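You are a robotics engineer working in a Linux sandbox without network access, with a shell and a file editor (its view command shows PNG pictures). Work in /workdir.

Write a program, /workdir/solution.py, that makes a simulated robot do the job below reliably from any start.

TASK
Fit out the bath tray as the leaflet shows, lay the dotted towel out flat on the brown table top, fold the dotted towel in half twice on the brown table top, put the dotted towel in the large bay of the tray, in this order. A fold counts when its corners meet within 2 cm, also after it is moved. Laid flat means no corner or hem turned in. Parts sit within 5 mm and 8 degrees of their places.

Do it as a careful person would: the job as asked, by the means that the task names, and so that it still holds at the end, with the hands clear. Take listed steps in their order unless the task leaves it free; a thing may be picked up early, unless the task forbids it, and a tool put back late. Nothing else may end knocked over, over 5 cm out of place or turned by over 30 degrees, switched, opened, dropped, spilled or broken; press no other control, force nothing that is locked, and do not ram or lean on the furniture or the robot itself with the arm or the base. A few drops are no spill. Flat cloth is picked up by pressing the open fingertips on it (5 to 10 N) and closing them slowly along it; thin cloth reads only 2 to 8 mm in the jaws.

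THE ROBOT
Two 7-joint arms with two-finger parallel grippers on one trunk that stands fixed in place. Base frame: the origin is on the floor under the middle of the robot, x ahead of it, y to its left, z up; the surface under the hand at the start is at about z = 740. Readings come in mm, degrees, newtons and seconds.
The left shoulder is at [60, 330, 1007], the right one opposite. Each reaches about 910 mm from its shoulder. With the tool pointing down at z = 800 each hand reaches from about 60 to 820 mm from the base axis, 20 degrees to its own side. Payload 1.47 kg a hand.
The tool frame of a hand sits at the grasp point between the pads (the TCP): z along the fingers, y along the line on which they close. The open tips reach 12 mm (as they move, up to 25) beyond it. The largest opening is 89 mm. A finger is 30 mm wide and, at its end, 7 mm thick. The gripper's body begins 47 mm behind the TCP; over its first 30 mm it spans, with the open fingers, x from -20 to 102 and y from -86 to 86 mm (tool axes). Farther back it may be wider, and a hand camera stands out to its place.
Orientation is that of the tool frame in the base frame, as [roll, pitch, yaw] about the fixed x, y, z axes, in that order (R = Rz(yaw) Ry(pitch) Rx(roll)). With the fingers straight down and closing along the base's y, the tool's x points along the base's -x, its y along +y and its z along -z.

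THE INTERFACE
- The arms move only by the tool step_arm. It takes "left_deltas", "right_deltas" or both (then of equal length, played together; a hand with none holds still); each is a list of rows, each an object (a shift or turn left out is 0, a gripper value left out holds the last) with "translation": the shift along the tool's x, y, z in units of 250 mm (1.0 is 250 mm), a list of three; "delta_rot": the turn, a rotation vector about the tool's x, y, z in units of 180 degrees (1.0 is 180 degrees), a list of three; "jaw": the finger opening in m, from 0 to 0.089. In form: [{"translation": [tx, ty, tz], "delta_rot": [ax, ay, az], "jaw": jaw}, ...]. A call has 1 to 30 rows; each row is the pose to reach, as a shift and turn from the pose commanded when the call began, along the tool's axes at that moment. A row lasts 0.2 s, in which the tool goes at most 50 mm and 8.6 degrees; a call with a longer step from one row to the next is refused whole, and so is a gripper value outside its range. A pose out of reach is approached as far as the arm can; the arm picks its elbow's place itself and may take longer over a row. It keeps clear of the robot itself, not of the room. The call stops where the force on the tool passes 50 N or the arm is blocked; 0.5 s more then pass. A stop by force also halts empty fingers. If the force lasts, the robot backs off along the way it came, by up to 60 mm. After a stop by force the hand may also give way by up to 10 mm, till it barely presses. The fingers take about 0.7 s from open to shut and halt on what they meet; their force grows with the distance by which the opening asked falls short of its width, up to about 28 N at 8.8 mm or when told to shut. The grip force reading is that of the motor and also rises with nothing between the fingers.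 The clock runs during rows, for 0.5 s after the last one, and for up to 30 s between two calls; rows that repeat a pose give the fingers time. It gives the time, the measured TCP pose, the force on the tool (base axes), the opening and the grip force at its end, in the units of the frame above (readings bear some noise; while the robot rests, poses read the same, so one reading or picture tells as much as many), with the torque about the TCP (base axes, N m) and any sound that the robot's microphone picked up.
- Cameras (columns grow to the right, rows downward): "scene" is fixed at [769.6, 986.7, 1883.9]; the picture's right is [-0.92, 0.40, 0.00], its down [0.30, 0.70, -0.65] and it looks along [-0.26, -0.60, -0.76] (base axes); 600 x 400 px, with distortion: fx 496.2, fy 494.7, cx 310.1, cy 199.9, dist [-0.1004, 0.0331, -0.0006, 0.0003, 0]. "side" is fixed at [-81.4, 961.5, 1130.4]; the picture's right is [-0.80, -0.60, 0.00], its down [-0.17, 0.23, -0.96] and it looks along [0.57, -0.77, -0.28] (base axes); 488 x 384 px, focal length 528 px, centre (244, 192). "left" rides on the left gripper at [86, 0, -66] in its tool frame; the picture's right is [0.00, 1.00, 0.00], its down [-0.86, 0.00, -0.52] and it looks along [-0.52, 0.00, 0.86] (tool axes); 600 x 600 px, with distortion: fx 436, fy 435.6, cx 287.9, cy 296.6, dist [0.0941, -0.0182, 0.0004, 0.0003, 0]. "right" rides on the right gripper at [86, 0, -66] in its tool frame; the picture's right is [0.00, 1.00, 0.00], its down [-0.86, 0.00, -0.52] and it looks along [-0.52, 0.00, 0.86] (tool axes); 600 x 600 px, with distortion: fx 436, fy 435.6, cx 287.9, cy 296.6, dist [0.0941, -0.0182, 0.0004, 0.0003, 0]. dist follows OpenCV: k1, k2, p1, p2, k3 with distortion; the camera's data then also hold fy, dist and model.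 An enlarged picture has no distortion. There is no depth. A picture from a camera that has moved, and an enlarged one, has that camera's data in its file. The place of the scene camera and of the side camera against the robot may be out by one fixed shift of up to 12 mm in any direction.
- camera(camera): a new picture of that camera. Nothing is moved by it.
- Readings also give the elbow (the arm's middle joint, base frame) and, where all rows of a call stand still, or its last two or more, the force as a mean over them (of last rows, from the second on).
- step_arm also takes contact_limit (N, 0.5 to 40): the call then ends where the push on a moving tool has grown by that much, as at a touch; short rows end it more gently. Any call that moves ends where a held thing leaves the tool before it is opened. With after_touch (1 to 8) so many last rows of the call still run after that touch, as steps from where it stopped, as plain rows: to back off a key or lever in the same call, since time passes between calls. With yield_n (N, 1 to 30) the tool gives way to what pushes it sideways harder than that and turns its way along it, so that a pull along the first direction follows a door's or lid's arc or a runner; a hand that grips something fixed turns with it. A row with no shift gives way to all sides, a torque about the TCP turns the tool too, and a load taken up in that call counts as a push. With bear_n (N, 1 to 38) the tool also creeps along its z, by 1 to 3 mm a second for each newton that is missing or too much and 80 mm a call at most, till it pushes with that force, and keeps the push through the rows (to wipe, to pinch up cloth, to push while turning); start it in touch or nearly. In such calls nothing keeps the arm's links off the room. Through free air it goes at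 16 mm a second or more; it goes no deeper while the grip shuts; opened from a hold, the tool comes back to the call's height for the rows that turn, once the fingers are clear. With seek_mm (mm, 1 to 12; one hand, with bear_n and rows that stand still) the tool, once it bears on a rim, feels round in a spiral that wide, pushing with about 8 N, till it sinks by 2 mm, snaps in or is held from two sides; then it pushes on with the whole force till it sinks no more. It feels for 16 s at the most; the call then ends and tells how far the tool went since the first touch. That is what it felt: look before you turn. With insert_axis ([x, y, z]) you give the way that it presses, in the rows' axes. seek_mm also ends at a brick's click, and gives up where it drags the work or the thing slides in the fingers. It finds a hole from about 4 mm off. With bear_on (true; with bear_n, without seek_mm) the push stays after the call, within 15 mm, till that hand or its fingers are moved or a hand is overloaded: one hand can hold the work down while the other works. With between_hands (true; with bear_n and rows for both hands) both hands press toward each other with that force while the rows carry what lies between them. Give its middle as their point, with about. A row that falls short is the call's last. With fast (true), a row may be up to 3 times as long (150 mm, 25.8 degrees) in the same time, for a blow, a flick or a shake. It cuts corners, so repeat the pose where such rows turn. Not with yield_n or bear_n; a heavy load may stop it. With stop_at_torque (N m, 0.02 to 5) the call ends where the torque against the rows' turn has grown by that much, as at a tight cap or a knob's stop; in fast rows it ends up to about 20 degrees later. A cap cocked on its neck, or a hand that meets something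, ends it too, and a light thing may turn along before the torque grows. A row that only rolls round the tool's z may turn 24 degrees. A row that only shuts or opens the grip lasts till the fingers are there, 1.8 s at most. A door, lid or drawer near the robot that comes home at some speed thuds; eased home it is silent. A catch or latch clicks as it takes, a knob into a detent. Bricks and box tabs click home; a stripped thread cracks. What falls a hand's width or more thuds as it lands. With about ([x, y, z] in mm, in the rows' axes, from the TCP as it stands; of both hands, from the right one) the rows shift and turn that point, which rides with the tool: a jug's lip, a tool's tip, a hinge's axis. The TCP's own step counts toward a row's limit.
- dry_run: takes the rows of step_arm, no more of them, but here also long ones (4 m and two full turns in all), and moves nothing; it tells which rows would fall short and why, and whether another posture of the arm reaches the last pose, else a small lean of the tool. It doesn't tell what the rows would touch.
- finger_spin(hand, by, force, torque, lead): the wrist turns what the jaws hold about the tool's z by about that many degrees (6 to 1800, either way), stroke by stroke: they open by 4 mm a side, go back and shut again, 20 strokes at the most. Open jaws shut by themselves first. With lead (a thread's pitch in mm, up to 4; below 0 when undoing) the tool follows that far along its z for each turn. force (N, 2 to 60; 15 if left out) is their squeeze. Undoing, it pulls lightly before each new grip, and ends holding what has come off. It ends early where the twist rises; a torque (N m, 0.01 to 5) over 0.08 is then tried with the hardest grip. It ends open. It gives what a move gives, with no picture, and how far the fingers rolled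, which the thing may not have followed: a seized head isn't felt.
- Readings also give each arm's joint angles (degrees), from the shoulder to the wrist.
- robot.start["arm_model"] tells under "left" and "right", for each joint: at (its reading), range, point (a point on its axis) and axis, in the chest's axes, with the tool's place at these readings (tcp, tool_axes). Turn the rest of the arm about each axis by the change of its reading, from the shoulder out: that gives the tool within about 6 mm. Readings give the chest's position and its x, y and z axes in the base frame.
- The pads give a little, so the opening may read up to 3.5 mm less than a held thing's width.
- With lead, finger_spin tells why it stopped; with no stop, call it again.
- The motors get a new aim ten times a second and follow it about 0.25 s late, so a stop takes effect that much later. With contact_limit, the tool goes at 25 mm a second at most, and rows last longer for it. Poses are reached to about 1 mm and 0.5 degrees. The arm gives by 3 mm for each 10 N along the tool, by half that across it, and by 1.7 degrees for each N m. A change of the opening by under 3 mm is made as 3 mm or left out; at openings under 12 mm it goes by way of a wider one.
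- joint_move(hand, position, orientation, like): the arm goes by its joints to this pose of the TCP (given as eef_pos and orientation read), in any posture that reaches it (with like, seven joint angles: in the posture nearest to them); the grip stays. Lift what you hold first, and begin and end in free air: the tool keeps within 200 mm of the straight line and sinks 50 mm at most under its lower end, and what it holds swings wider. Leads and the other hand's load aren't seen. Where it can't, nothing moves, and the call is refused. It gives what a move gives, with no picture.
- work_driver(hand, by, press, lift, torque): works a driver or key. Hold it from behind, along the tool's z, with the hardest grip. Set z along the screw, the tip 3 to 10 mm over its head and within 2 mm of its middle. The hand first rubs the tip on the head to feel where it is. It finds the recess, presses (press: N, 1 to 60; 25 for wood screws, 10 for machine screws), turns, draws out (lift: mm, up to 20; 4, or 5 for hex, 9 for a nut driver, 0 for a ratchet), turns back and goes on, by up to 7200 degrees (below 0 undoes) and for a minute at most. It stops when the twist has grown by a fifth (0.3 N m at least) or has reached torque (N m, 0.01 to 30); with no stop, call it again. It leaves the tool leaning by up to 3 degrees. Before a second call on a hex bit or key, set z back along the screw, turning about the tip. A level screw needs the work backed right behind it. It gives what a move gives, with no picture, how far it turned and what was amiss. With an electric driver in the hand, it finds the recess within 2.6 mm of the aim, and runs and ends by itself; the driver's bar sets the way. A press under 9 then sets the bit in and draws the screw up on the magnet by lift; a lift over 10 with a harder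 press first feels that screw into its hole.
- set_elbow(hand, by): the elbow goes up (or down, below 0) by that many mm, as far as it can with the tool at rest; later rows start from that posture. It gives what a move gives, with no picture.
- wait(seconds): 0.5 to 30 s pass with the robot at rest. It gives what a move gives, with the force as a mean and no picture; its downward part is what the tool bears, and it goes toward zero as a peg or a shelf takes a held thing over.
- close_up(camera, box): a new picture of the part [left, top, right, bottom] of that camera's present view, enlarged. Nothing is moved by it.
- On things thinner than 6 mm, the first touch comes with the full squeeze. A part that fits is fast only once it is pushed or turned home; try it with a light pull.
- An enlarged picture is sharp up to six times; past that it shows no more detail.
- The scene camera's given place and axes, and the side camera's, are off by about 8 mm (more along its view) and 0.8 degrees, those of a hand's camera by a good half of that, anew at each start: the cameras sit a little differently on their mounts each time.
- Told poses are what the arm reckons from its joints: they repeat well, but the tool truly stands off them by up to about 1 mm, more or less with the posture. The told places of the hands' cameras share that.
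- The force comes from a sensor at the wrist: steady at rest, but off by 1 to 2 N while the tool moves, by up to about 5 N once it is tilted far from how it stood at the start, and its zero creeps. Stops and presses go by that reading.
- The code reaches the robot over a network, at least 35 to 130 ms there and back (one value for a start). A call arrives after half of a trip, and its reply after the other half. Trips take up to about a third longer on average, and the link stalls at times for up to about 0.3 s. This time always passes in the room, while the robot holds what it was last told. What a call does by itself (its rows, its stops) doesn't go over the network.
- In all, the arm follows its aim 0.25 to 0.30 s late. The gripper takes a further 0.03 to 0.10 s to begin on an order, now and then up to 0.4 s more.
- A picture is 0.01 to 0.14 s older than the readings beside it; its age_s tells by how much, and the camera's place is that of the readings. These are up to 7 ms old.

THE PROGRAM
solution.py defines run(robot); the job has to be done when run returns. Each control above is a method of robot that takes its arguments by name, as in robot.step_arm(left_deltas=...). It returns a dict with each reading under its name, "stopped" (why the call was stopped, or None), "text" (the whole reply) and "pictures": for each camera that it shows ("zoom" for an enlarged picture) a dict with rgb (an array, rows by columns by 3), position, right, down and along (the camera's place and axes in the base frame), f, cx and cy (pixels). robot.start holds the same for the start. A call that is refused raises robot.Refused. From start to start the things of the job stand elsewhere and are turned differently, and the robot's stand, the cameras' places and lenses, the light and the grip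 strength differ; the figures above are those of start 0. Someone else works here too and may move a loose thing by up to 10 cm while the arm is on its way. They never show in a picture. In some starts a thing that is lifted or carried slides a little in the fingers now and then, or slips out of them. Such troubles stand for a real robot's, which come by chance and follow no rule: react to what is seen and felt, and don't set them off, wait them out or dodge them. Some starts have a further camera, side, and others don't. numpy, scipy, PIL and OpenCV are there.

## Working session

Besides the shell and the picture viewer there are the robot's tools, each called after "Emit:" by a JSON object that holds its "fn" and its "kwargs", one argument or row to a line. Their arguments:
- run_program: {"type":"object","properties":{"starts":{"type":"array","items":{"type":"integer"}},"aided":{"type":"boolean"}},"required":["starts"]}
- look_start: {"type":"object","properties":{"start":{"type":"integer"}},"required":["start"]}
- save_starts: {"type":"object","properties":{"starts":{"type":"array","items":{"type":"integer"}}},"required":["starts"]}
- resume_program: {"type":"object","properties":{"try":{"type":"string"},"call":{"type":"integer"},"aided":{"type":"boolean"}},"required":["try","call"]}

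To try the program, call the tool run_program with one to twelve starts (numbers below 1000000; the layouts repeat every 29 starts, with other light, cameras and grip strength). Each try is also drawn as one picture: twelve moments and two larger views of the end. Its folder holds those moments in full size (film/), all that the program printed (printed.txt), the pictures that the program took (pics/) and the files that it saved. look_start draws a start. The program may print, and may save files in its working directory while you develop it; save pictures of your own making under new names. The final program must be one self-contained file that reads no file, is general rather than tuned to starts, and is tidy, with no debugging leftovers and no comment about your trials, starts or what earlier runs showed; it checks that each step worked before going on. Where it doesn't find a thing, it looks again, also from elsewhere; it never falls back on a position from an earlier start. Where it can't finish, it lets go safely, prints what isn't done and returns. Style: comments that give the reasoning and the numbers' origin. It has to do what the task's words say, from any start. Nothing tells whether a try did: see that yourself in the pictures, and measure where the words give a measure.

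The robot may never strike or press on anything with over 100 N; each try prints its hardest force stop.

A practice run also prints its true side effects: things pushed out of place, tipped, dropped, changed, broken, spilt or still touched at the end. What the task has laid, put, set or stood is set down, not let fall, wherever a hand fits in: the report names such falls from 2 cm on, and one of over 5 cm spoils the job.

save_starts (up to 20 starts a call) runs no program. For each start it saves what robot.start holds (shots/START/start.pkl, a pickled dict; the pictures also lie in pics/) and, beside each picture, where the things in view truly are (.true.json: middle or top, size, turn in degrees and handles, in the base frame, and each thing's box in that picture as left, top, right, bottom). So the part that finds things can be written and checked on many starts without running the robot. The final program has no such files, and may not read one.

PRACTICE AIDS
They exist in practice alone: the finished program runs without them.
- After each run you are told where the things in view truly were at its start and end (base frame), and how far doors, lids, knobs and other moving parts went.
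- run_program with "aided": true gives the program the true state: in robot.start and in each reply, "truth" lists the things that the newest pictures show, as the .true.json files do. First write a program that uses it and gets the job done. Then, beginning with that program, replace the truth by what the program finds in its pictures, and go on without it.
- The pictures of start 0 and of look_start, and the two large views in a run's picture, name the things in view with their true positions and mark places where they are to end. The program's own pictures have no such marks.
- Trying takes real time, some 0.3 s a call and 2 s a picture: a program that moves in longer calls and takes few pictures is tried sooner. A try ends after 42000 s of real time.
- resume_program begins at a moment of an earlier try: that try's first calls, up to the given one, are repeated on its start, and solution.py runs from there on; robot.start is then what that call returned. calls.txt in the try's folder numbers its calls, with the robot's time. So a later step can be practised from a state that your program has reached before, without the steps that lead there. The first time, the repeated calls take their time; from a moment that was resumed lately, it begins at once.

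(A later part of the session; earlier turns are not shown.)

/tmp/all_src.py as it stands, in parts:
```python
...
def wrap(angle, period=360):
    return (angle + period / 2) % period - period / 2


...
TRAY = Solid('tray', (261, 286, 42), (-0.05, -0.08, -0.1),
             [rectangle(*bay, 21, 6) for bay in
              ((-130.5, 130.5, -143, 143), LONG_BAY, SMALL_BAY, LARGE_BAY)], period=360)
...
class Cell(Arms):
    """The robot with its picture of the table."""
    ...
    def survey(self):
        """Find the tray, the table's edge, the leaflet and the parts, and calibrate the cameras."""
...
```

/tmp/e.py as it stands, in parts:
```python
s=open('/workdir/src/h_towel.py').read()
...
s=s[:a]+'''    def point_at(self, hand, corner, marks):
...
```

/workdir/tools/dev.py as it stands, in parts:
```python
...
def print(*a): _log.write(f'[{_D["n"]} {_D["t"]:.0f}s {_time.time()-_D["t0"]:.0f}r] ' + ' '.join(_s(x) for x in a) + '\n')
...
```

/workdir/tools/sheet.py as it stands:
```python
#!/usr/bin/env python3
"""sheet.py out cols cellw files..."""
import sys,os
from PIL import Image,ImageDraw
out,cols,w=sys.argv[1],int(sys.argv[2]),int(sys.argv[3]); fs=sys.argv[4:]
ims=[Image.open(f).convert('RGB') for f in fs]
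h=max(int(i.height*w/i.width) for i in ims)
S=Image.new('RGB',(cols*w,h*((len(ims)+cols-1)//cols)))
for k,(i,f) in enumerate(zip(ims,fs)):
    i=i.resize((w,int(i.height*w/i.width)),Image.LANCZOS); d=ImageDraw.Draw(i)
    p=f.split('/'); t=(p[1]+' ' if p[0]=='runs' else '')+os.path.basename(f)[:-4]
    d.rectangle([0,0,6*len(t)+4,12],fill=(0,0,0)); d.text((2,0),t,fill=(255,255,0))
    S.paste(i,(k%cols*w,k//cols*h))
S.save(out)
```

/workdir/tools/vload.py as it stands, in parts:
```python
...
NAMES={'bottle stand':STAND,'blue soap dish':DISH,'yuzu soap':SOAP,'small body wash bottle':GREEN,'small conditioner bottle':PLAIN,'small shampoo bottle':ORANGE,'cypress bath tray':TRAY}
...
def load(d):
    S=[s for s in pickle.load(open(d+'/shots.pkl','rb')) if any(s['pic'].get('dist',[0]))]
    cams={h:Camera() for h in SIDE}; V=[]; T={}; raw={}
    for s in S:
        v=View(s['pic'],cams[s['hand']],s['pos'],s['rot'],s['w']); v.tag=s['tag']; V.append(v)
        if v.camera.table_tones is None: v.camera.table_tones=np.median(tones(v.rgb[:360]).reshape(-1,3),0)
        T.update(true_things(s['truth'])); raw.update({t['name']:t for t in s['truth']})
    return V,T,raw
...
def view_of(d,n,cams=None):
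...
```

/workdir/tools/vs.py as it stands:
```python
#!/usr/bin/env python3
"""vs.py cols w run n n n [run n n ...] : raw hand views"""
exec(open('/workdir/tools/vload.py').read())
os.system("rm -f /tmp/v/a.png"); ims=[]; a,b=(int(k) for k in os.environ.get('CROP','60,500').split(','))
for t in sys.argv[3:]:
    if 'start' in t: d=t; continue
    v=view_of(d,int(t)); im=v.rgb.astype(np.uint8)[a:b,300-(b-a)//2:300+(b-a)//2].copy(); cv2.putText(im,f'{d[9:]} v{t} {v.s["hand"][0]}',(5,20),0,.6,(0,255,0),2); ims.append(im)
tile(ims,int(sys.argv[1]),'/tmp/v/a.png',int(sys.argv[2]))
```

```bash
cd /workdir; cat src/f_parts.py; cat src/z_run.py; cat tools/vload.py; cat tools/dev.py; cat exp/b1.py
```

```text
# ---------------------------------------------------------------------------------------------
# Fitting out the tray
# ---------------------------------------------------------------------------------------------

# The leaflet's steps in its order: the part, what it goes into, where its middle then is in
# that thing's axes, and how deep it goes in.
LEAFLET_STEPS = ((STAND, TRAY, (47.1, 108, 10), 36),
                 (GREEN, STAND, (-HOLE_PITCH, 0, 20), 50),
                 (PLAIN, STAND, (0, 0, 20), 50),
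                 (ORANGE, STAND, (HOLE_PITCH, 0, 20), 50),
                 (DISH, TRAY, (-78.4, 108, 10), 36),
                 (SOAP, DISH, (0, 0, 30), 8))

# How far below a part's top the fingertips go. It leaves some 22 mm of pad for a part that
# slides; the price is that the part sinks the last 2 to 10 mm into its seat by itself.
GRIP_DEPTH = {STAND: 23, DISH: 23, SOAP: 21, GREEN: 48, PLAIN: 48, ORANGE: 48}
HELD = (1, 1, 4, 0.3, 1.5, 0.5)         # how far a part may be from where the jaws took it


def carried(hand, grasp, part, goal):
    """The pose at which a part, taken with this grasp, stands at the goal."""
    spin = goal.axes @ part.axes.T
    place = goal.centre + spin @ (grasp[:3] - part.centre)
    return in_range(hand, pose_from(place, spin @ tool_axes(grasp), 0))


def backed_off(pose, distance):
    return shifted(pose, -distance * tool_axes(pose)[:, 2])


def hover_over(grasp):
    """Above the grasp, with the open fingertips higher than any part."""
    pose = backed_off(grasp, 45)
    return lifted_to(pose, max(pose[2], TABLE + 135))


class Fitter:
    """Puts the six parts into the tray.

    Only the right hand reaches the tray and mostly only the left one the parts, so the left
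    hand sets each part down where the right one can take it.
    """

    def __init__(self, cell):
        self.cell = cell

    # Planning ----------------------------------------------------------------------------------

    def awkwardness(self, hand, pose, shape, points):
        """A cost for having the open hand round a part at this pose; infinite if it cannot be."""
        if not (reachable(hand, pose) and reachable(hand, shifted(hover_over(pose), 70 * UP))):
            return np.inf
        opening = shape.size[1] + 14
        gap = min(clearance(pose, opening, points), clearance(hover_over(pose), OPEN, points),
                  clearance(pose, opening, self.cell.leaflet) - 10)
        on_cloth = clearance(pose, opening, self.cell.heap) < 3
        return np.inf if gap < 2 else (3 * max(14 - gap, 0) + 25 * on_cloth
                                       + 0.08 * abs(wrist_roll(hand, pose)))

    def grasps(self, hand, part, may_lean):
        """Costs and poses for taking an upright part across its width, cheapest first."""
        shape = part.shape
        points = self.cell.obstacles(shape)
        headings = part.yaw + np.arange(0, 360, shape.period or 15)
        pitches = (0, 12, -12, 24, -24, 36, -36) if may_lean else [0]
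        rolls = (0, 8, -8, 16, -16, 24, -24) if may_lean and shape.period else [0]
        offsets = (0, 24, -24) if shape is STAND else [0]
        found = []
        for heading, pitch, roll, offset in grid(headings, pitches, rolls, offsets):
            axes = turn(UP * heading) @ turn([roll, 0, 0]) @ tool_axes([0, 0, 0, 0, pitch, 0])
            pad = part.world([offset, 0, shape.size[2] / 2 - GRIP_DEPTH[shape] + 6])
            if shape in (STAND, DISH) and may_lean:
                pad[2] -= 8         # room to spare on the table, for the higher of two tilted pads
            place = pad - axes[:, 2] * (tip_length(shape.size[1]) - 6)
            pose = in_range(hand, pose_from(place, axes, 0))
            cost = self.awkwardness(hand, pose, shape, points)
            if cost < np.inf:
                found.append((cost + abs(pitch) + 2 * abs(roll) + abs(offset) / 2, pose))
        return sorted(found, key=lambda pair: pair[0])[:12]

    def cheapest(self, hand, grasps, part, goals, points):
        """The best pair of a grasp and one of these goals, or None."""
        best = (np.inf, None)
        for (cost, grasp), goal in itertools.product(grasps, goals):
            if cost < best[0]:
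                put = carried(hand, grasp, part, goal)
                cost += self.awkwardness(hand, put, part.shape, points)
                best = min(best, (cost, (grasp, goal)), key=lambda pair: pair[0])
        return best[1]

    def plan_fitting(self, part, seat, base):
        goals = [seat.moved(0, UP * spin) for spin in range(0, 360, part.shape.period or 15)]
        points = self.cell.obstacles(part.shape, base, TRAY)
        return self.cheapest('right', self.grasps('right', part, False)[:4], part, goals, points)

    def free_places(self, shape, *hands):
        """Ways to stand a part on bare table within reach of these hands, roomiest first."""
        cell = self.cell
        points = np.vstack([cell.obstacles(shape), cell.heap])
        tree = cKDTree(points[:, :2])
        spots = grid(np.arange(max(cell.table_edge + 45, 300), 720, 15), np.arange(-240, 600, 15))
        for hand in hands:
            spots = spots[norm(spots - shoulder(hand)[:2]) < 670]
        room = np.minimum(tree.query(spots)[0], spots[:, 0] - cell.table_edge + 10)
        merit = np.minimum(room, 115) - 0.04 * norm(spots - cell.things[TRAY].centre[:2])
        for spot in spots[np.argsort(-merit)[:60]]:
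            for yaw in sorted(range(-150, 181, 30), key=abs):
                place = Thing.on_table(shape, spot, turn(UP * yaw))
                outline = place.skin[:, :2]
                if tree.query(outline)[0].min() > 14 and outline[:, 0].min() > cell.table_edge + 15:
                    yield place

    def plan_hand_over(self, part, seat, base):
        points = self.cell.obstacles(part.shape)
        for hand in SIDE:
            grasps = self.grasps(hand, part, True)
            for place in self.free_places(part.shape, hand, 'right') if grasps else ():
                plan = self.cheapest(hand, grasps, part, [place], points)
                if plan and self.plan_fitting(place, seat, base):
                    return hand, *plan
        raise Trouble(f'no hand can take the {part.shape.name} where it stands')

    # Handling ----------------------------------------------------------------------------------

    def pick(self, hand, part, grasp):
        """Look once more from just above, then take the part and lift it."""
        cell, shape = self.cell, part.shape
        cell.park(OTHER[hand])
        cell.travel(hand, hover_over(grasp), OPEN)
        if not cell.recheck(cell.look(hand), shape):
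            del cell.things[shape]
            raise Trouble(f'the {shape.name} is no longer where it was')
        seen = cell.things[shape]
        if norm(seen.skin - part.skin).max() > 10:
            raise Trouble(f'the {shape.name} has moved')
        grasp, width = carried(hand, grasp, part, seen), shape.size[1]
        points = np.vstack([cell.obstacles(shape), cell.heap])
        opening = next((width + spare for spare in (30, 22) if
                        clearance(grasp, width + spare, points) > 4), width + 14)
        cell.grip(opening, hand)
        cell.move({hand: backed_off(grasp, GRIP_DEPTH[shape] + 18)})
        if cell.glide({hand: grasp}, step=5, contact_limit=8):
            raise Trouble(f'the fingers met something on their way round the {shape.name}')
        if cell.recheck(cell.look(hand), shape) and norm(cell.things[shape].centre - seen.centre) > 4:
            raise Trouble(f'the {shape.name} has moved between the fingers')
        cell.things[shape] = seen
        cell.grip(0, hand)
        if not -5 < cell.opening(hand) - width < 9:
            raise Trouble(f'the jaws did not close on the {shape.name}')
        self.note_grip(hand, cell.things.pop(shape))
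        cell.move({hand: shifted(cell.pose(hand), 25 * UP)})

    def note_grip(self, hand, part):
        """The jaws centre a part between them, and square a flat-sided one to themselves."""
        axes = self.cell.axes(hand)
        if part.shape.period:
            part = part.moved(0, UP * wrap(angle_of(axes[:, 1]) - part.yaw, 90))
        centre = (part.centre - self.cell.place(hand)) @ axes
        if abs(axes[2, 1]) < 0.05:
            centre[1] = 0
        self.cell.loads[hand] = Thing(part.shape, centre, axes.T @ part.axes)

    def lower(self, hand, put, step):
        """Lower the load toward `put` till it bears; gives how far above `put` it stopped.

        A stop acts a good row late, and each millimetre too far presses with 3 N.
        """
        heights = np.arange(0, self.cell.place(hand)[2] - put[2] - step / 2, step)[::-1]
        path = [shifted(put, height * UP) for height in heights]
        self.cell.play({hand: path}, [None] * len(path), contact_limit=5)
        return self.cell.place(hand)[2] - put[2]

    def let_go(self, hand, part):
        """Open a little, rise along the fingers, and note where the part should now be."""
        cell = self.cell
        if cell.opening(hand) < 8:
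            raise Trouble(f'the {part.shape.name} slipped out')
        cell.grip(min(cell.opening(hand) + 16, OPEN), hand)
        del cell.loads[hand]
        cell.things[part.shape] = part
        pose = cell.pose(hand)
        cell.move({hand: [backed_off(pose, 45), hover_over(pose)]}, step=25)

    def set_down(self, hand, place):
        cell = self.cell
        put = carried(hand, cell.pose(hand), cell.load_at(hand, cell.pose(hand)), place)
        cell.travel(hand, shifted(put, 25 * UP))
        self.lower(hand, shifted(put, -2 * UP), 2.5)
        self.let_go(hand, place)

    def sight_seat(self, seat, base):
        """Measure the seat and the held part in one picture, so that the camera's error cancels.

        The picture is taken from over the large bay, as the part would hide its seat. Only the
        stand can be measured in the jaws: the other parts are glossy and mirror the tray.
        """
        cell = self.cell
        holder = cell.things[base]
        put = carried('right', cell.pose('right'), cell.load_at('right', cell.pose('right')), seat)
        cell.travel('right', shifted(put, cell.things[TRAY].axes @ [-10, -65, seat.sunk + 30]))
        view, part = cell.look('right'), cell.load_at('right', cell.pose('right'))
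        if part.shape is STAND:
            slid = best_of(confirm(view, part.moved(-slide * UP), 2, freedom=HELD)
                           for slide in (0, 4, 8, 12, 16))
            part = slid if is_sure(slid, 1.5) else part
        seen = confirm(view, holder, 5, cell.covers(base), least=0.1)
        if not is_sure(seen):
            raise Trouble(f'the {base.name} is no longer where it was')
        return part, seat.riding(holder, seen)

    def insert(self, seat, base):
        """Put the right hand's part into its seat, which leaves under 1 mm of play a side."""
        cell = self.cell
        part, seat = self.sight_seat(seat, base)
        put = carried('right', cell.pose('right'), part, seat)
        mouth = put[2] + seat.sunk
        tips_clear = cell.things[base].skin[:, 2].max() + tip_length(cell.opening('right')) + 1
        put = lifted_to(put, max(put[2] - 1, tips_clear))
        cell.move({'right': lifted_to(put, mouth + 18)})
        # A part that has slid in the jaws reaches the bottom early, by 12 mm at the most.
        deep_enough = min(12, mouth - put[2] - 2)
        if self.lower('right', put, 2.5) > deep_enough:
            cell.call('step_arm', right_deltas=[{}] * 3, bear_n=4, seek_mm=4)
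            if self.lower('right', put, 2.5) > 12:
                raise Trouble(f'the {part.shape.name} does not go in')
        self.let_go('right', seat)

    # The steps ---------------------------------------------------------------------------------

    def seat(self, shape, base, place, depth):
        holder = self.cell.things[base]
        return Thing(shape, holder.world(place), holder.axes, depth)

    def is_seated(self, step):
        """Judge from slanting views, in which a part that sits high or askew seems shifted."""
        cell, shape = self.cell, step[0]
        for heading in (165, 115):
            view = cell.view_tray(heading)
            seat = cell.things[shape] = self.seat(*step)
            part = confirm(view, seat, 10, cell.covers(shape), least=0.4)
            if is_sure(part, 0.7) and norm(part.centre - seat.centre) < 4.5:
                return True
        del cell.things[shape]
        return False

    def find(self, shape):
        for lookouts, hand in itertools.product((LOOKOUTS, MORE_LOOKOUTS), SIDE):
            if self.cell.spot(self.cell.scan(hand, lookouts), shape, UPRIGHT):
                return
        raise Trouble(f'the {shape.name} was not found')

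    def advance(self, step):
        """Do the next thing for this step's part; tells if it is now in its seat."""
        shape, base = step[:2]
        if shape not in self.cell.things:
            self.find(shape)
        part, seat = self.cell.things[shape], self.seat(*step)
        plan = self.plan_fitting(part, seat, base)
        if plan:
            self.pick('right', part, plan[0])
            self.insert(plan[1], base)
            return self.is_seated(step)
        hand, grasp, spot = self.plan_hand_over(part, seat, base)
        self.pick(hand, part, grasp)
        self.set_down(hand, spot)
        return False

    def recover(self):
        """Empty the hands and lift them clear."""
        cell = self.cell
        for hand in SIDE:
            if hand in cell.loads and cell.opening(hand) > 8:
                self.set_down(hand, next(self.free_places(cell.loads[hand].shape, hand)))
            cell.loads.pop(hand, None)
            if cell.place(hand)[2] < TABLE + 130:
                cell.grip(min(cell.opening(hand) + 14, OPEN), hand)
                cell.glide({hand: hover_over(cell.pose(hand))})

    def fit(self, step):
        troubled = False
        for _ in range(7):
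            try:
                if troubled:
                    self.recover()
                    self.cell.view_tray()
                troubled = False
                if self.advance(step):
                    return True
            except Trouble as trouble:
                print(f'Trying again: {trouble}.')
                troubled = True
        self.recover()
        return False

    def fit_out(self):
        """Follow the leaflet's steps; gives the parts that could not be fitted."""
        left_out = []
        for step in LEAFLET_STEPS:
            if step[1] in left_out or not self.fit(step):
                left_out.append(step[0])
        return left_out


def run(robot):
    cell = Cell(robot)
    try:
        cell.survey()
        for shape in Fitter(cell).fit_out():
            print(f'Not done: the {shape.name} is not in its place.')
        Folder(cell).run()
    except Trouble as trouble:
        print(f'Not done: {trouble}.')
import pickle,glob,time,sys,os
src=''.join(open(f).read() for f in sorted(glob.glob('/workdir/src/[a-y]_*.py')))
open('/tmp/all_src.py','w').write(src)
exec(compile(src,'/tmp/all_src.py','exec'))
from PIL import Image
NAMES={'bottle stand':STAND,'blue soap dish':DISH,'yuzu soap':SOAP,'small body wash bottle':GREEN,'small conditioner bottle':PLAIN,'small shampoo bottle':ORANGE,'cypress bath tray':TRAY}
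def true_things(truth):
    return {NAMES[t['name']]:Thing(NAMES[t['name']],t['centre'],turn(UP*(t['yaw']+90))) for t in truth if t['name'] in NAMES}
def load(d):
    S=[s for s in pickle.load(open(d+'/shots.pkl','rb')) if any(s['pic'].get('dist',[0]))]
    cams={h:Camera() for h in SIDE}; V=[]; T={}; raw={}
    for s in S:
        v=View(s['pic'],cams[s['hand']],s['pos'],s['rot'],s['w']); v.tag=s['tag']; V.append(v)
        if v.camera.table_tones is None: v.camera.table_tones=np.median(tones(v.rgb[:360]).reshape(-1,3),0)
        T.update(true_things(s['truth'])); raw.update({t['name']:t for t in s['truth']})
    return V,T,raw
def draw(view,things,scale=1):
    im=cv2.resize(view.rgb.astype(np.uint8),None,fx=scale,fy=scale,interpolation=cv2.INTER_CUBIC)
    cs,_=cv2.findContours(view.open_sight,cv2.RETR_LIST,cv2.CHAIN_APPROX_NONE)
    cv2.drawContours(im,[c*scale for c in cs],-1,(255,0,255),1)
    for t in things:
        for p in view.project(t.world(visible_edges(view,t)[:,:3])):
            cv2.circle(im,tuple(int(round(k)) for k in (p+.5)*scale-.5),1,(255,0,0),-1)
    return im
def tile(ims,cols,f,w=None):
    if w: ims=[cv2.resize(i,(w,w*i.shape[0]//i.shape[1]),interpolation=cv2.INTER_AREA) for i in ims]
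    H=max(i.shape[0] for i in ims); W=max(i.shape[1] for i in ims)
    ims=[np.pad(i,((0,H-i.shape[0]),(0,W-i.shape[1]),(0,0))) for i in ims]
    while len(ims)%cols: ims.append(ims[0]*0)
    Image.fromarray(np.vstack([np.hstack(ims[k:k+cols]) for k in range(0,len(ims),cols)])).save(f)
BY={k.name:k for k in NAMES.values()}
def view_of(d,n,cams=None):
    s=pickle.load(open(f'/workdir/runs/{d}/views/{n}.pkl','rb'))
    pic=dict(s['pic']); pic['rgb']=cv2.imdecode(pic['rgb'],1)
    if cams is None: c=Camera(); c.mount=s['mount']
    else: c=cams[s['hand']]
    c.table_tones=s['tones']
    v=View(pic,c,s['pos'],s['rot'],s['w']); v.s=s; v.number=n
    v.things={BY[k]:Thing(BY[k],*t) for k,t in s['things'].items()}
    v.true=true_things(s['truth'] or []); v.raw={t['name']:t for t in s['truth'] or []}
    v.loads={h:Thing(BY[t[0]],s['pos']+s['rot']@t[1],s['rot']@t[2]) for h,t in s['loads'].items() if h==s['hand']}
    return v
np.set_printoptions(precision=2,suppress=True,linewidth=200)

# ---- development logging (never part of the final file)
import os as _os, sys as _sys, time as _time, pickle as _pickle, traceback as _tb
START = int(_os.getcwd().split('start')[-1].split('_')[0]) if 'start' in _os.getcwd() else 0
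_log = open('log.txt', 'w', buffering=1); _D = dict(n=0, truth=None, t0=_time.time(), t=0, views=0, cell=None)
np.set_printoptions(precision=1, suppress=True, linewidth=250)
_NAMES = {'bottle stand': STAND, 'blue soap dish': DISH, 'yuzu soap': SOAP, 'small body wash bottle': GREEN, 'small conditioner bottle': PLAIN, 'small shampoo bottle': ORANGE, 'cypress bath tray': TRAY}
def _s(a):
    if isinstance(a, Thing): return f'<{a.shape.name} {_s(a.centre)} y{a.yaw:.1f} t{np.degrees(np.arccos(np.clip(a.axes[2,2],-1,1))):.1f} s{a.score:.2f}>'
    if isinstance(a, (Solid, Bottle)): return a.name
    if isinstance(a, Tip): return f'<{"pt" if a.hems is None else "C" + "-+"[int(np.linalg.det(a.hems) > 0)]} {a.place[0]:.0f},{a.place[1]:.0f} a{angle_of(a.inward):.0f} s{a.score:.2f} f{a.free:.1f}>'
    if isinstance(a, Pinch): return f'{a.hand}:[{_s(a.tip)},{a.facing:.0f}] {a.opening:.0f}'
    if isinstance(a, View): return f'view{a.number}'
    if isinstance(a, np.ndarray): return f'array{a.shape}' if a.size > 24 else _s(a.tolist())
    if isinstance(a, (list, tuple)): return '[' + ','.join(_s(x) for x in a) + ']'
    if isinstance(a, dict): return '{' + ','.join(f'{_s(k)}:{_s(v)}' for k, v in a.items()) + '}'
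    if isinstance(a, (float, np.floating)): return f'{a:.1f}'
    return str(a)[:300] if not isinstance(a, str) else a
def print(*a): _log.write(f'[{_D["n"]} {_D["t"]:.0f}s {_time.time()-_D["t0"]:.0f}r] ' + ' '.join(_s(x) for x in a) + '\n')
def true(name):
    for t in _D['truth'] or ():
        if t['name'] == name or _NAMES.get(t['name']) is name: return t
def _tr(shape):
    t = true(shape)
    return f"true{_s(t['centre'])} y{t['yaw']+90} t{t['tilt']}" if t else ''
def _wrap(owner, name, after=None, quiet=False):
    f = getattr(owner, name)
    def g(self, *a, **k):
        if not quiet: print('>', name, *a, *([k] if k else []))
        r = f(self, *a, **k)
        if after: after(self, r, *a, **k)
        return r
    setattr(owner, name, g)
def _called(self, r, control, **k):
    _D['n'] += 1; _D['t'] = r.get('time_s', _D['t']); _D['cell'] = self
    if r.get('truth'): _D['truth'] = r['truth']
    if _time.time() - _D['t0'] > globals().get('LIMIT', 1e9): raise RuntimeError('dev time limit')
    if control != 'camera':
        hs = [h for h in SIDE if h + '_deltas' in k or k.get('hand') == h]
        print('  .', control[:5], *[f"{h[0]}{len(k.get(h+'_deltas',[]))} {_s(self.pose(h))} F{_s(self.force(h))} w{self.opening(h)} g{self.readings[h+'_finger_force']:.0f} q{[round(v) for v in self.readings[h+'_joint angles']]}".replace(', ', ',') for h in hs])
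        for h in getattr(self, 'loads', ()):
            t = true(self.loads[h].shape)
            if t: print('  . load off', (np.array(t['centre']) - self.load_at(h, self.pose(h)).centre) @ self.axes(h), 'tilt', t['tilt'])
    if r.get('stopped'): print('  . stopped:', r['stopped'][:90])
    if 'seek_mm' in k: print('  seek:', r['text'][-260:].replace(chr(10), ' '))
def _looked(self, v, hand):
    v.number = _D['views']; _D['views'] += 1
    _os.makedirs('views', exist_ok=True)
    pic = dict(v.picture); pic['rgb'] = cv2.imencode('.png', pic['rgb'])[1]
    _pickle.dump(dict(pic=pic, hand=hand, pos=self.place(hand), rot=self.axes(hand), w=self.opening(hand), mount=v.camera.mount, tones=v.camera.table_tones, truth=_D['truth'], n=_D['n'],
                      things={k.name: (t.centre, t.axes) for k, t in self.things.items()}, loads={h: (t.shape.name, t.centre, t.axes) for h, t in self.loads.items()}), open(f'views/{v.number}.pkl', 'wb'))
    print('  look', hand, v)
def save_state(cell):
    _pickle.dump(dict(cams={h: (c.mount, c.table_tones) for h, c in cell.cameras.items()}, things={k.name: (t.centre, t.axes) for k, t in cell.things.items()}, leaflet=cell.leaflet, heap=cell.heap, edge=cell.table_edge), open('state.pkl', 'wb'))
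def load_state(cell, f):
    s = _pickle.load(open(f, 'rb')); by = {k.name: k for k in _NAMES.values()}
    for h, (m, t) in s['cams'].items(): cell.cameras[h].mount, cell.cameras[h].table_tones = m, t
    cell.things = {by[n]: Thing(by[n], *v) for n, v in s['things'].items()}; cell.leaflet, cell.heap, cell.table_edge = s['leaflet'], s['heap'], s['edge']
_wrap(Arms, 'call', _called, True); _wrap(Cell, 'look', _looked, True)
_wrap(Cell, 'recheck', lambda s, r, v, k: print('  recheck', r, s.things[k], _tr(k)), True)
_wrap(Cell, 'spot', lambda s, r, v, k, rests: print('  spot', k, s.things.get(k), _tr(k)), True)
_wrap(Cell, 'survey', lambda s, r: (save_state(s), print('surveyed', {h: c.mount for h, c in s.cameras.items()}, 'edge', s.table_edge, 'leaflet', s.leaflet[[0, 29], :2], *[f'\n      {_s(t)} {_tr(k)}' for k, t in s.things.items()])))
for _n in ('pick', 'set_down', 'insert', 'find', 'recover'): _wrap(Fitter, _n)
_wrap(Fitter, 'lower', lambda s, r, *a: print('  lowered to', r), True)
_wrap(Fitter, 'fit_out', lambda s, r: (save_state(s.cell), print('FITTED')), True)
_wrap(Fitter, 'is_seated', lambda s, r, step: print('SEATED' if r else 'NOT SEATED', s.seat(*step), _tr(step[0])), True)
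_confirm = confirm
def confirm(view, guess, radius, covers=(), freedom=RESTING, least=0.6):
    t = _confirm(view, guess, radius, covers, freedom, least)
    if freedom is not RESTING or least in (0.1, 0.4): print('  confirm', view, t, 'shift', t.centre - guess.centre, _tr(t.shape))
    return t
def _tw():
    t = true('dotted towel'); return f"{_s(np.array(t['own_corners']).astype(int))} open {t['lies_open']} top {t.get('top_z')} " + str({k: v for k, v in t.items() if k not in ('name', 'centre', 'corners', 'own_corners', 'lies_open', 'top_z', 'box')} or '') if t else ''
_wrap(Folder, 'overview', lambda s, r, *a: print('TOP', r.plan.view, f'area {r.area / LONG / SHORT:.3f}', _tw(), 'frame', np.array([t.place for t in r.frame()]).round().astype(int), 'sides', r.sides().round().astype(int), 'blunt', [round(t.missing) for t in r.frame()], 'tips', r.tips()[:4]), True)
_wrap(Folder, 'close_on', lambda s, r, p: print('PINCHED', {p.hand: s.cell.opening(p.hand)}))
_wrap(Folder, 'stretch', lambda s, r: print('STRETCHED', r, {h: s.cell.opening(h) for h in s.holds}), True)
_wrap(Folder, 'find_room', lambda s, r: (save_state(s.cell), print('ROOM', r, r - [s.cell.table_edge + SHORT, s.cell.things[TRAY].centre[1] + 143])), True)
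for _n in ('take', 'let_go', 'recover', 'spread', 'smooth', 'stroke', 'slide', 'draw_out', 'lay_open', 'fold', 'fold_again', 'unfold', 'stow', 'inspect'): _wrap(Folder, _n)
#HOOKS
_run = run
def run(robot):
    _D['truth'] = robot.start.get('truth')
    try: _run(robot)
    except Exception: print(_tb.format_exc()); _sys.stdout.write('EXC\n')
    print('END')


_stow = Folder.stow
def stow(self):
    global STOW_BITE
    STOW_BITE = (45, 60, 72)[START % 3]; return _stow(self)
Folder.stow = stow
_carry = Folder.carry
def carry(self, ways, step=30):
    if step < 40: [self.cell.look(h) for h in ways]; print('PEEK held', _tw())
    _carry(self, ways, step)
    if step < 40: [self.cell.look(h) for h in ways]; print('PEEK laid', _tw())
Folder.carry = carry
_let_go = Folder.let_go
def let_go(self, hand, *a):
    _let_go(self, hand, *a); self.cell.look(hand); print('PEEK let', hand, _tw())
Folder.let_go = let_go
LIMIT = 6500
```

```bash
cd /workdir; cat tools/sub.py; ls runs | grep -E '^03[012]' | tr '\n' ' '; cat > tools/calt.py <<'EOF'
# offline replay of the survey's vision on saved views: calt.py RUN...
exec(open('/workdir/tools/vload.py').read())
class R: start={}
for run in sys.argv[1:]:
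    t0=time.time()
    cell=Cell(R); order=iter(range(11)); V=[view_of(run,n,cell.cameras) for n in range(11)]
    cell.straighten=lambda:None; cell.park=lambda h:None
    cell.look_from=lambda *a:V[next(order)]; cell.look_at=lambda *a:V[next(order)]
    T={}
    for v in V: T.update(v.true)
    cell.survey()
    print(run,f'{time.time()-t0:.0f}s','L',cell.cameras['left'].mount,'R',cell.cameras['right'].mount)
    print('   ',' '.join(f"{k.name[:6]}{(t.centre-T[k].centre)[:2].round(1)}" for k,t in cell.things.items()), 'trayyaw %.2f'%wrap(cell.things[TRAY].yaw-T[TRAY].yaw,90))
    pickle.dump(dict(cams={h:(c.mount,c.table_tones) for h,c in cell.cameras.items()},things={k.name:(t.centre,t.axes) for k,t in cell.things.items()},leaflet=cell.leaflet,heap=cell.heap,edge=cell.table_edge),open(f'/tmp/state_{run}.pkl','wb'))
EOF
R=$(ls runs | grep '^032'); (python tools/calt.py $(echo $R | cut -d' ' -f1-6) > /tmp/c1.txt & python tools/calt.py $(echo $R | cut -d' ' -f7-12) > /tmp/c2.txt; wait); cat /tmp/c1.txt /tmp/c2.txt
```

```text
def sub(f,a,b,c=1):
    f='/workdir/'+f; s=open(f).read(); assert a in s,(f,a); open(f,'w').write(s.replace(a,b,c))
def between(f,a,b,new):
    f='/workdir/'+f; s=open(f).read(); i=s.index(a); j=s.index(b,i+1) if b else len(s); open(f,'w').write(s[:i]+new+s[j:])
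030_start21 031_start21 032_start116 032_start118 032_start119 032_start121 032_start122 032_start124 032_start125 032_start127 032_start129 032_start132 032_start138 032_start141 032_start116 43s L [2.03 5.12 1.98 0.21 0.66 0.84] R [-2.03  2.05 -5.18  0.4   0.2   0.04]
    tray[0.2 0.9] soap[0.3 0.1] soap d[0.1 0.1] green [-0.3  1.1] orange[-0.6  1. ] bottle[-0.6  1. ] trayyaw 0.13
032_start118 32s L [ 1.93 -4.98  1.72  0.12  0.02  0.23] R [ 1.5  -3.35 -8.44 -0.06  0.53  0.36]
    tray[-0.   0.4] soap[0.  0.8] soap d[-0.6  0.6] white [-0.2  0.4] bottle[0.1 0.3] trayyaw -0.33
032_start119 69s L [ -0.66  -2.47 -18.02   0.18   0.43   0.37] R [ 5.53 -1.07 -5.84  0.46 -0.04 -0.27]
    tray[0.8 0. ] soap[ 0.3 -0.6] soap d[-0.4  0.2] green [-0.2  0.8] orange[ 0.1 -0. ] white [0.5 0.4] bottle[-0.1  0.6] trayyaw 0.19
032_start121 56s L [ 2.04  3.47  1.05  0.26 -0.42 -0.43] R [ 1.7   2.05 -0.03 -0.38 -0.1   0.08]
    tray[-1.1  0.1] soap[-0.1  0.2] soap d[-0.8  0.2] green [-0.5  0.2] orange[-0.2  0.5] white [-0.9 -0.4] bottle[-0.4 -0.4] trayyaw -0.23
032_start122 59s L [-6.09 10.96 -0.11  0.07  0.07 -0.  ] R [ 4.03 -4.27 -7.73 -0.11 -0.03 -0.19]
    tray[-1.   0.8] soap[-0.4  1.2] soap d[0.2 1.4] green [0.5 1.6] orange[-0.4  1. ] white [-0.1  0.9] bottle[0.3 1.2] trayyaw -0.26
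032_start124 56s L [ 1.04  6.09  2.93 -0.04  0.05 -0.37] R [ 3.05  8.09 -7.35  0.28 -0.34 -0.27]
    tray[15.  4.] soap[1.1 0.4] soap d[-0.4  1.1] green [0.1 0.1] orange[0.7 0.1] white [0.2 1.3] bottle[0.7 1. ] trayyaw 0.30
032_start125 48s L [ 0.91 -1.12 -6.97  0.25  0.15  0.79] R [-1.45  1.64  3.29  0.12 -0.38  0.08]
    tray[-1.1  0.4] soap[ 0.1 -0.2] soap d[-1.  -0.3] green [ 0.2 -0.6] orange[-0.8 -0.4] white [-0.1 -0.3] bottle[-0.3  0.2] trayyaw -0.52
032_start127 34s L [ 2.45 -3.59  2.64  0.73 -0.23 -0.19] R [-0.27  2.69 -4.26 -0.09  0.15 -0.06]
    tray[-0.7  0.2] soap[-0.9  0.4] soap d[-1.1  0.8] green [-1.   0.6] orange[-1.1  0.8] white [-0.6  0.5] bottle[-1.3  0.7] trayyaw 0.33
032_start129 59s L [-4.93 -1.02  5.66  0.13 -0.5   0.03] R [ 3.56  3.66 -6.35  0.25  0.21  0.08]
    tray[ 0.5 -0.7] soap[-0.9 -1.3] soap d[0.5 0.1] green [-0.3  0. ] orange[ 0.2 -0.6] white [ 0.8 -0.4] bottle[ 0.7 -0.6] trayyaw 0.06
032_start132 55s L [-2.68  3.33  6.73 -0.12  0.28  0.2 ] R [-2.33  2.09  3.42  0.38 -0.35 -0.21]
    tray[1.4 0.5] soap[1.2 0.1] soap d[ 0.6 -0.8] green [0.7 0.2] orange[0.8 0.3] white [ 0.4 -0.2] bottle[1.  0.4] trayyaw 0.41
032_start138 69s L [-1.39  1.34 -8.76  0.24  0.31  0.45] R [ 0.61 -1.2  -4.29 -0.03  0.11  0.17]
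    tray[-0.5 -0.1] soap[1.9 0.7] soap d[ 1.7 -0.7] green [0.8 0.9] orange[ 1.  -0.8] white [2.2 0.1] bottle[1.7 0.3] trayyaw -0.71
032_start141 55s L [-5.16  1.55  7.42  0.14  0.29 -0.02] R [-0.67 -1.7  -3.97  0.14  0.12  0.07]
    tray[-0.4  0.6] soap[1.  0.1] soap d[-0.3 -0.1] green [0.1 0.1] orange[-0.8 -0. ] white [-0.8 -0.1] bottle[ 0.1 -0.6] trayyaw 0.17
```

```bash
cd /workdir; cat > /tmp/t1.py <<'EOF'
exec(open('/workdir/tools/vload.py').read())
import glob
# list views with tilted things in the truth
for d in sorted(glob.glob('/workdir/runs/0*/views')):
    run=d.split('/')[-2]; out={}
    n=len(os.listdir(d))
    for k in range(n):
        try: s=pickle.load(open(f'{d}/{k}.pkl','rb'))
        except Exception: continue
        for t in s.get('truth') or []:
            if t['name'] in NAMES and t.get('tilt',0)>40 and t['centre'][2]<790:
                out.setdefault((t['name'][:14],round(t['tilt']/10)*10,t['centre'][2]),[]).append(k)
    for key,v in out.items(): print(run,key,v[:14],len(v))
EOF
python /tmp/t1.py; python tools/vs.py 3 500 032_129 52 122; cp /tmp/v/a.png /tmp/v/b.png;  python tools/vs.py 3 500 032_125 14 15 17; python tools/sheet.py /tmp/v/c.png 1 1500 /tmp/v/a.png /tmp/v/b.png
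```

```text
008_start0 ('small body was', 90, 762.0) [18] 1
008_start10 ('small body was', 120, 777.0) [18] 1
008_start2 ('small body was', 120, 775.0) [18] 1
008_start22 ('small body was', 120, 776.0) [17] 1
008_start26 ('small body was', 120, 775.0) [17] 1
010_start0 ('bottle stand', 90, 26.0) [4, 5, 6, 7] 4
010_start0 ('small shampoo ', 90, 16.0) [4, 5, 6, 7] 4
010_start0 ('small body was', 90, 16.0) [4, 5, 6, 7] 4
010_start10 ('small shampoo ', 90, 16.0) [4, 5, 6, 7, 8, 9] 6
010_start10 ('small body was', 90, 16.0) [4, 5, 6, 7, 8, 9] 6
010_start2 ('small shampoo ', 90, 16.0) [4, 5, 6, 7, 8, 9, 10, 11, 12] 9
010_start2 ('small conditio', 90, 16.0) [4, 5, 6, 7, 8, 9, 10, 11, 12] 9
010_start2 ('small body was', 90, 16.0) [4, 5, 6, 7, 8, 9, 10, 11, 12] 9
010_start20 ('bottle stand', 170, 30.0) [4, 5, 6, 7, 8, 9] 6
010_start20 ('small shampoo ', 90, 16.0) [4, 5, 6, 7, 8, 9] 6
010_start20 ('small conditio', 90, 16.0) [4, 5, 6, 7, 8, 9] 6
010_start20 ('small body was', 90, 16.0) [4, 5, 6, 7, 8, 9] 6
010_start22 ('small shampoo ', 180, 45.0) [4, 5, 6] 3
010_start22 ('small body was', 90, 16.0) [4, 5, 6] 3
010_start24 ('bottle stand', 180, 25.0) [4, 5, 6, 7, 8, 9, 10, 11, 12, 13, 14, 15, 16, 17] 17
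010_start24 ('small conditio', 90, 16.0) [4, 5, 6, 7, 8, 9, 10, 11, 12, 13, 14, 15, 16, 17] 17
010_start24 ('small body was', 90, 16.0) [4, 5, 6, 7, 8, 9, 10, 11, 12, 13, 14, 15, 16, 17] 17
010_start26 ('bottle stand', 180, 25.0) [4, 5, 6, 7, 8, 9, 10, 11, 12, 13, 14] 11
010_start26 ('small shampoo ', 90, 16.0) [4, 5, 6, 7, 8, 9, 10, 11, 12, 13, 14] 11
010_start26 ('small conditio', 90, 16.0) [4, 5, 6, 7, 8, 9, 10, 11, 12, 13, 14] 11
010_start26 ('small body was', 90, 16.0) [4, 5, 6, 7, 8, 9, 10, 11, 12, 13, 14] 11
010_start7 ('small conditio', 90, 16.0) [4, 5, 6, 7] 4
010_start7 ('small body was', 90, 16.0) [4, 5, 6, 7] 4
010_start7 ('yuzu soap', 90, 19.0) [4, 5, 6, 7] 4
011_start0 ('bottle stand', 90, 26.0) [4, 5, 6, 7, 8, 9, 10, 11, 12, 13, 14, 15, 16, 17] 23
011_start0 ('small shampoo ', 80, 22.0) [4, 5, 6, 7, 8, 9, 10, 11, 12, 13, 14, 15, 16, 17] 23
011_start0 ('small body was', 90, 16.0) [4, 5, 6, 7, 8, 9, 10, 11, 12, 13, 14, 15, 16, 17] 23
011_start1 ('small conditio', 90, 16.0) [4, 5, 6, 7, 8, 9, 10, 11, 12, 13, 14, 15, 16, 17] 22
011_start1 ('blue soap dish', 180, 25.0) [4, 5, 6, 7, 8, 9, 10, 11, 12, 13, 14, 15, 16, 17] 22
011_start1 ('yuzu soap', 90, 19.0) [4, 5, 6, 7, 8, 9, 10, 11, 12, 13, 14, 15, 16, 17] 22
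011_start10 ('small shampoo ', 90, 16.0) [4, 5, 6, 7, 8, 9, 10, 11, 12, 13, 14, 15, 16] 13
011_start10 ('small conditio', 90, 16.0) [4, 5, 6, 7, 8, 9, 10, 11, 12, 13, 14, 15, 16] 13
011_start2 ('small shampoo ', 180, 46.0) [4, 5, 6, 7, 8, 9, 10, 11, 12, 13, 14, 15, 16, 17] 24
011_start20 ('bottle stand', 180, 25.0) [4, 5, 6, 7, 8, 9, 10, 11, 12, 13, 14, 15, 16] 13
011_start20 ('small shampoo ', 90, 16.0) [4, 5, 6, 7, 8, 9, 10, 11, 12, 13, 14, 15, 16] 13
011_start20 ('small body was', 90, 16.0) [4, 5, 6, 7, 8, 9, 10, 11, 12, 13, 14, 15, 16] 13
011_start22 ('bottle stand', 140, 36.0) [4, 5, 6, 7, 8, 9, 10, 11, 12, 13, 14, 15] 12
011_start22 ('small shampoo ', 90, 16.0) [4, 5, 6, 7, 8, 9, 10, 11, 12, 13, 14, 15] 12
011_start22 ('small body was', 90, 16.0) [4, 5, 6, 7, 8, 9, 10, 11, 12, 13, 14, 15] 12
011_start22 ('blue soap dish', 180, 25.0) [4, 5, 6, 7, 8, 9, 10, 11, 12, 13, 14, 15] 12
011_start24 ('bottle stand', 170, 41.0) [4, 5, 6, 7, 8] 5
011_start24 ('small conditio', 90, 16.0) [4, 5, 6, 7, 8] 5
011_start26 ('bottle stand', 180, 31.0) [4, 5, 6, 7, 8, 9, 10, 11, 12, 13, 14, 15, 16, 17] 17
011_start26 ('small shampoo ', 90, 16.0) [4, 5, 6, 7, 8, 9, 10, 11, 12, 13, 14, 15, 16, 17] 17
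011_start26 ('small conditio', 90, 16.0) [4, 5, 6, 7, 8, 9, 10, 11, 12, 13, 14, 15, 16, 17] 17
011_start26 ('small body was', 90, 16.0) [4, 5, 6, 7, 8, 9, 10, 11, 12, 13, 14, 15, 16, 17] 17
011_start3 ('bottle stand', 90, 26.0) [4, 5, 6, 7, 8, 9, 10, 11, 12] 9
011_start3 ('small shampoo ', 90, 16.0) [4, 5, 6, 7, 8, 9, 10, 11, 12] 9
011_start3 ('small conditio', 90, 16.0) [4, 5, 6, 7, 8, 9, 10, 11, 12] 9
011_start3 ('small body was', 90, 16.0) [4, 5, 6, 7, 8, 9, 10, 11, 12] 9
011_start3 ('yuzu soap', 90, 31.0) [4, 5, 6, 7, 8, 9, 10, 11, 12] 9
011_start4 ('bottle stand', 90, 26.0) [4, 5, 6, 7, 8, 9, 10, 11, 12, 13, 14, 15, 16, 17] 17
011_start4 ('small conditio', 80, 22.0) [4, 5, 6, 7, 8, 9, 10, 11, 12, 13, 14, 15, 16, 17] 17
011_start4 ('small body was', 90, 16.0) [4, 5, 6, 7, 8, 9, 10, 11, 12, 13, 14, 15, 16, 17] 17
011_start7 ('small conditio', 90, 16.0) [4, 5, 6, 7, 8, 9, 10, 11, 12, 13, 14, 15, 16, 17] 25
011_start7 ('small body was', 90, 16.0) [4, 5, 6, 7, 8, 9, 10, 11, 12, 13, 14, 15, 16, 17] 25
011_start7 ('blue soap dish', 180, 25.0) [4, 5, 6, 7, 8, 9, 10, 11, 12, 13, 14, 15, 16, 17] 25
011_start9 ('bottle stand', 90, 26.0) [4, 5, 6, 7, 8, 9, 10, 11, 12, 13, 14, 15, 16, 17] 18
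011_start9 ('small shampoo ', 90, 16.0) [4, 5, 6, 7, 8, 9, 10, 11, 12, 13, 14, 15, 16, 17] 18
011_start9 ('small conditio', 90, 16.0) [4, 5, 6, 7, 8, 9, 10, 11, 12, 13, 14, 15, 16, 17] 18
011_start9 ('small body was', 90, 16.0) [4, 5, 6, 7, 8, 9, 10, 11, 12, 13, 14, 15, 16, 17] 18
012_start25 ('small body was', 90, 756.0) [25, 26, 27, 28, 29, 30, 31, 32, 33, 34, 35, 36] 12
012_start28 ('bottle stand', 90, 170.0) [4, 5, 6, 7, 8, 9, 10, 11, 12, 13, 14, 15, 16, 17] 35
012_start6 ('bottle stand', 180, 25.0) [10, 11, 12, 13, 14, 15, 16, 17, 18, 19, 20, 21, 22, 23] 23
012_start8 ('bottle stand', 90, 766.0) [4, 5, 6, 7, 8, 9, 10, 11, 12, 13, 14, 15, 16, 17] 30
032_start122 ('small conditio', 90, 756.0) [87, 88, 89, 90, 91, 92, 93, 94, 95, 96, 97, 98, 99, 100] 57
032_start124 ('small body was', 90, 756.0) [43, 44, 45, 46, 47, 48, 49, 50, 51, 52, 53, 54, 55, 56] 79
032_start125 ('bottle stand', 180, 765.0) [13, 14, 15, 16, 17, 18, 19, 20, 21, 22, 23, 24, 25, 26] 136
032_start125 ('small shampoo ', 90, 756.0) [120, 121, 122, 123, 124, 125, 126, 127, 128, 129, 130, 131, 132, 133] 29
032_start125 ('small body was', 90, 756.0) [120, 121, 122, 123, 124, 125, 126, 127, 128, 129, 130, 131, 132, 133] 29
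032_start129 ('blue soap dish', 90, 770.0) [47, 48, 49, 50, 51, 52, 53, 54, 55, 56, 57, 58, 59, 60] 57
032_start129 ('blue soap dish', 90, 769.0) [104] 1
032_start129 ('blue soap dish', 180, 765.0) [105, 106, 107, 108, 109, 110, 111, 112, 113, 114, 115, 116, 117, 118] 81Traceback (most recent call last):
  File "/workdir/tools/vs.py", line 7, in <module>
    v=view_of(d,int(t)); im=v.rgb.astype(np.uint8)[a:b,300-(b-a)//2:300+(b-a)//2].copy(); cv2.putText(im,f'{d[9:]} v{t} {v.s["hand"][0]}',(5,20),0,.6,(0,255,0),2); ims.append(im)
              ^
NameError: name 'd' is not defined. Did you mean: 'id'?
cp: cannot stat '/tmp/v/a.png': No such file or directory
Traceback (most recent call last):
  File "/workdir/tools/vs.py", line 7, in <module>
    v=view_of(d,int(t)); im=v.rgb.astype(np.uint8)[a:b,300-(b-a)//2:300+(b-a)//2].copy(); cv2.putText(im,f'{d[9:]} v{t} {v.s["hand"][0]}',(5,20),0,.6,(0,255,0),2); ims.append(im)
              ^
NameError: name 'd' is not defined. Did you mean: 'id'?
Traceback (most recent call last):
  File "/workdir/tools/sheet.py", line 6, in <module>
    ims=[Image.open(f).convert('RGB') for f in fs]
         ~~~~~~~~~~^^^
FileNotFoundError: [Errno 2] No such file or directory: '/tmp/v/a.png'
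```

View /tmp/v/c.png

```text
The path /tmp/v/c.png does not exist. Please provide a valid path.
```

```bash
cd /workdir; mkdir -p /tmp/v; CROP=0,600 python tools/vs.py 3 520 032_start129 52 122 032_start125 14 15 17 125
```

```text
(no output)
```

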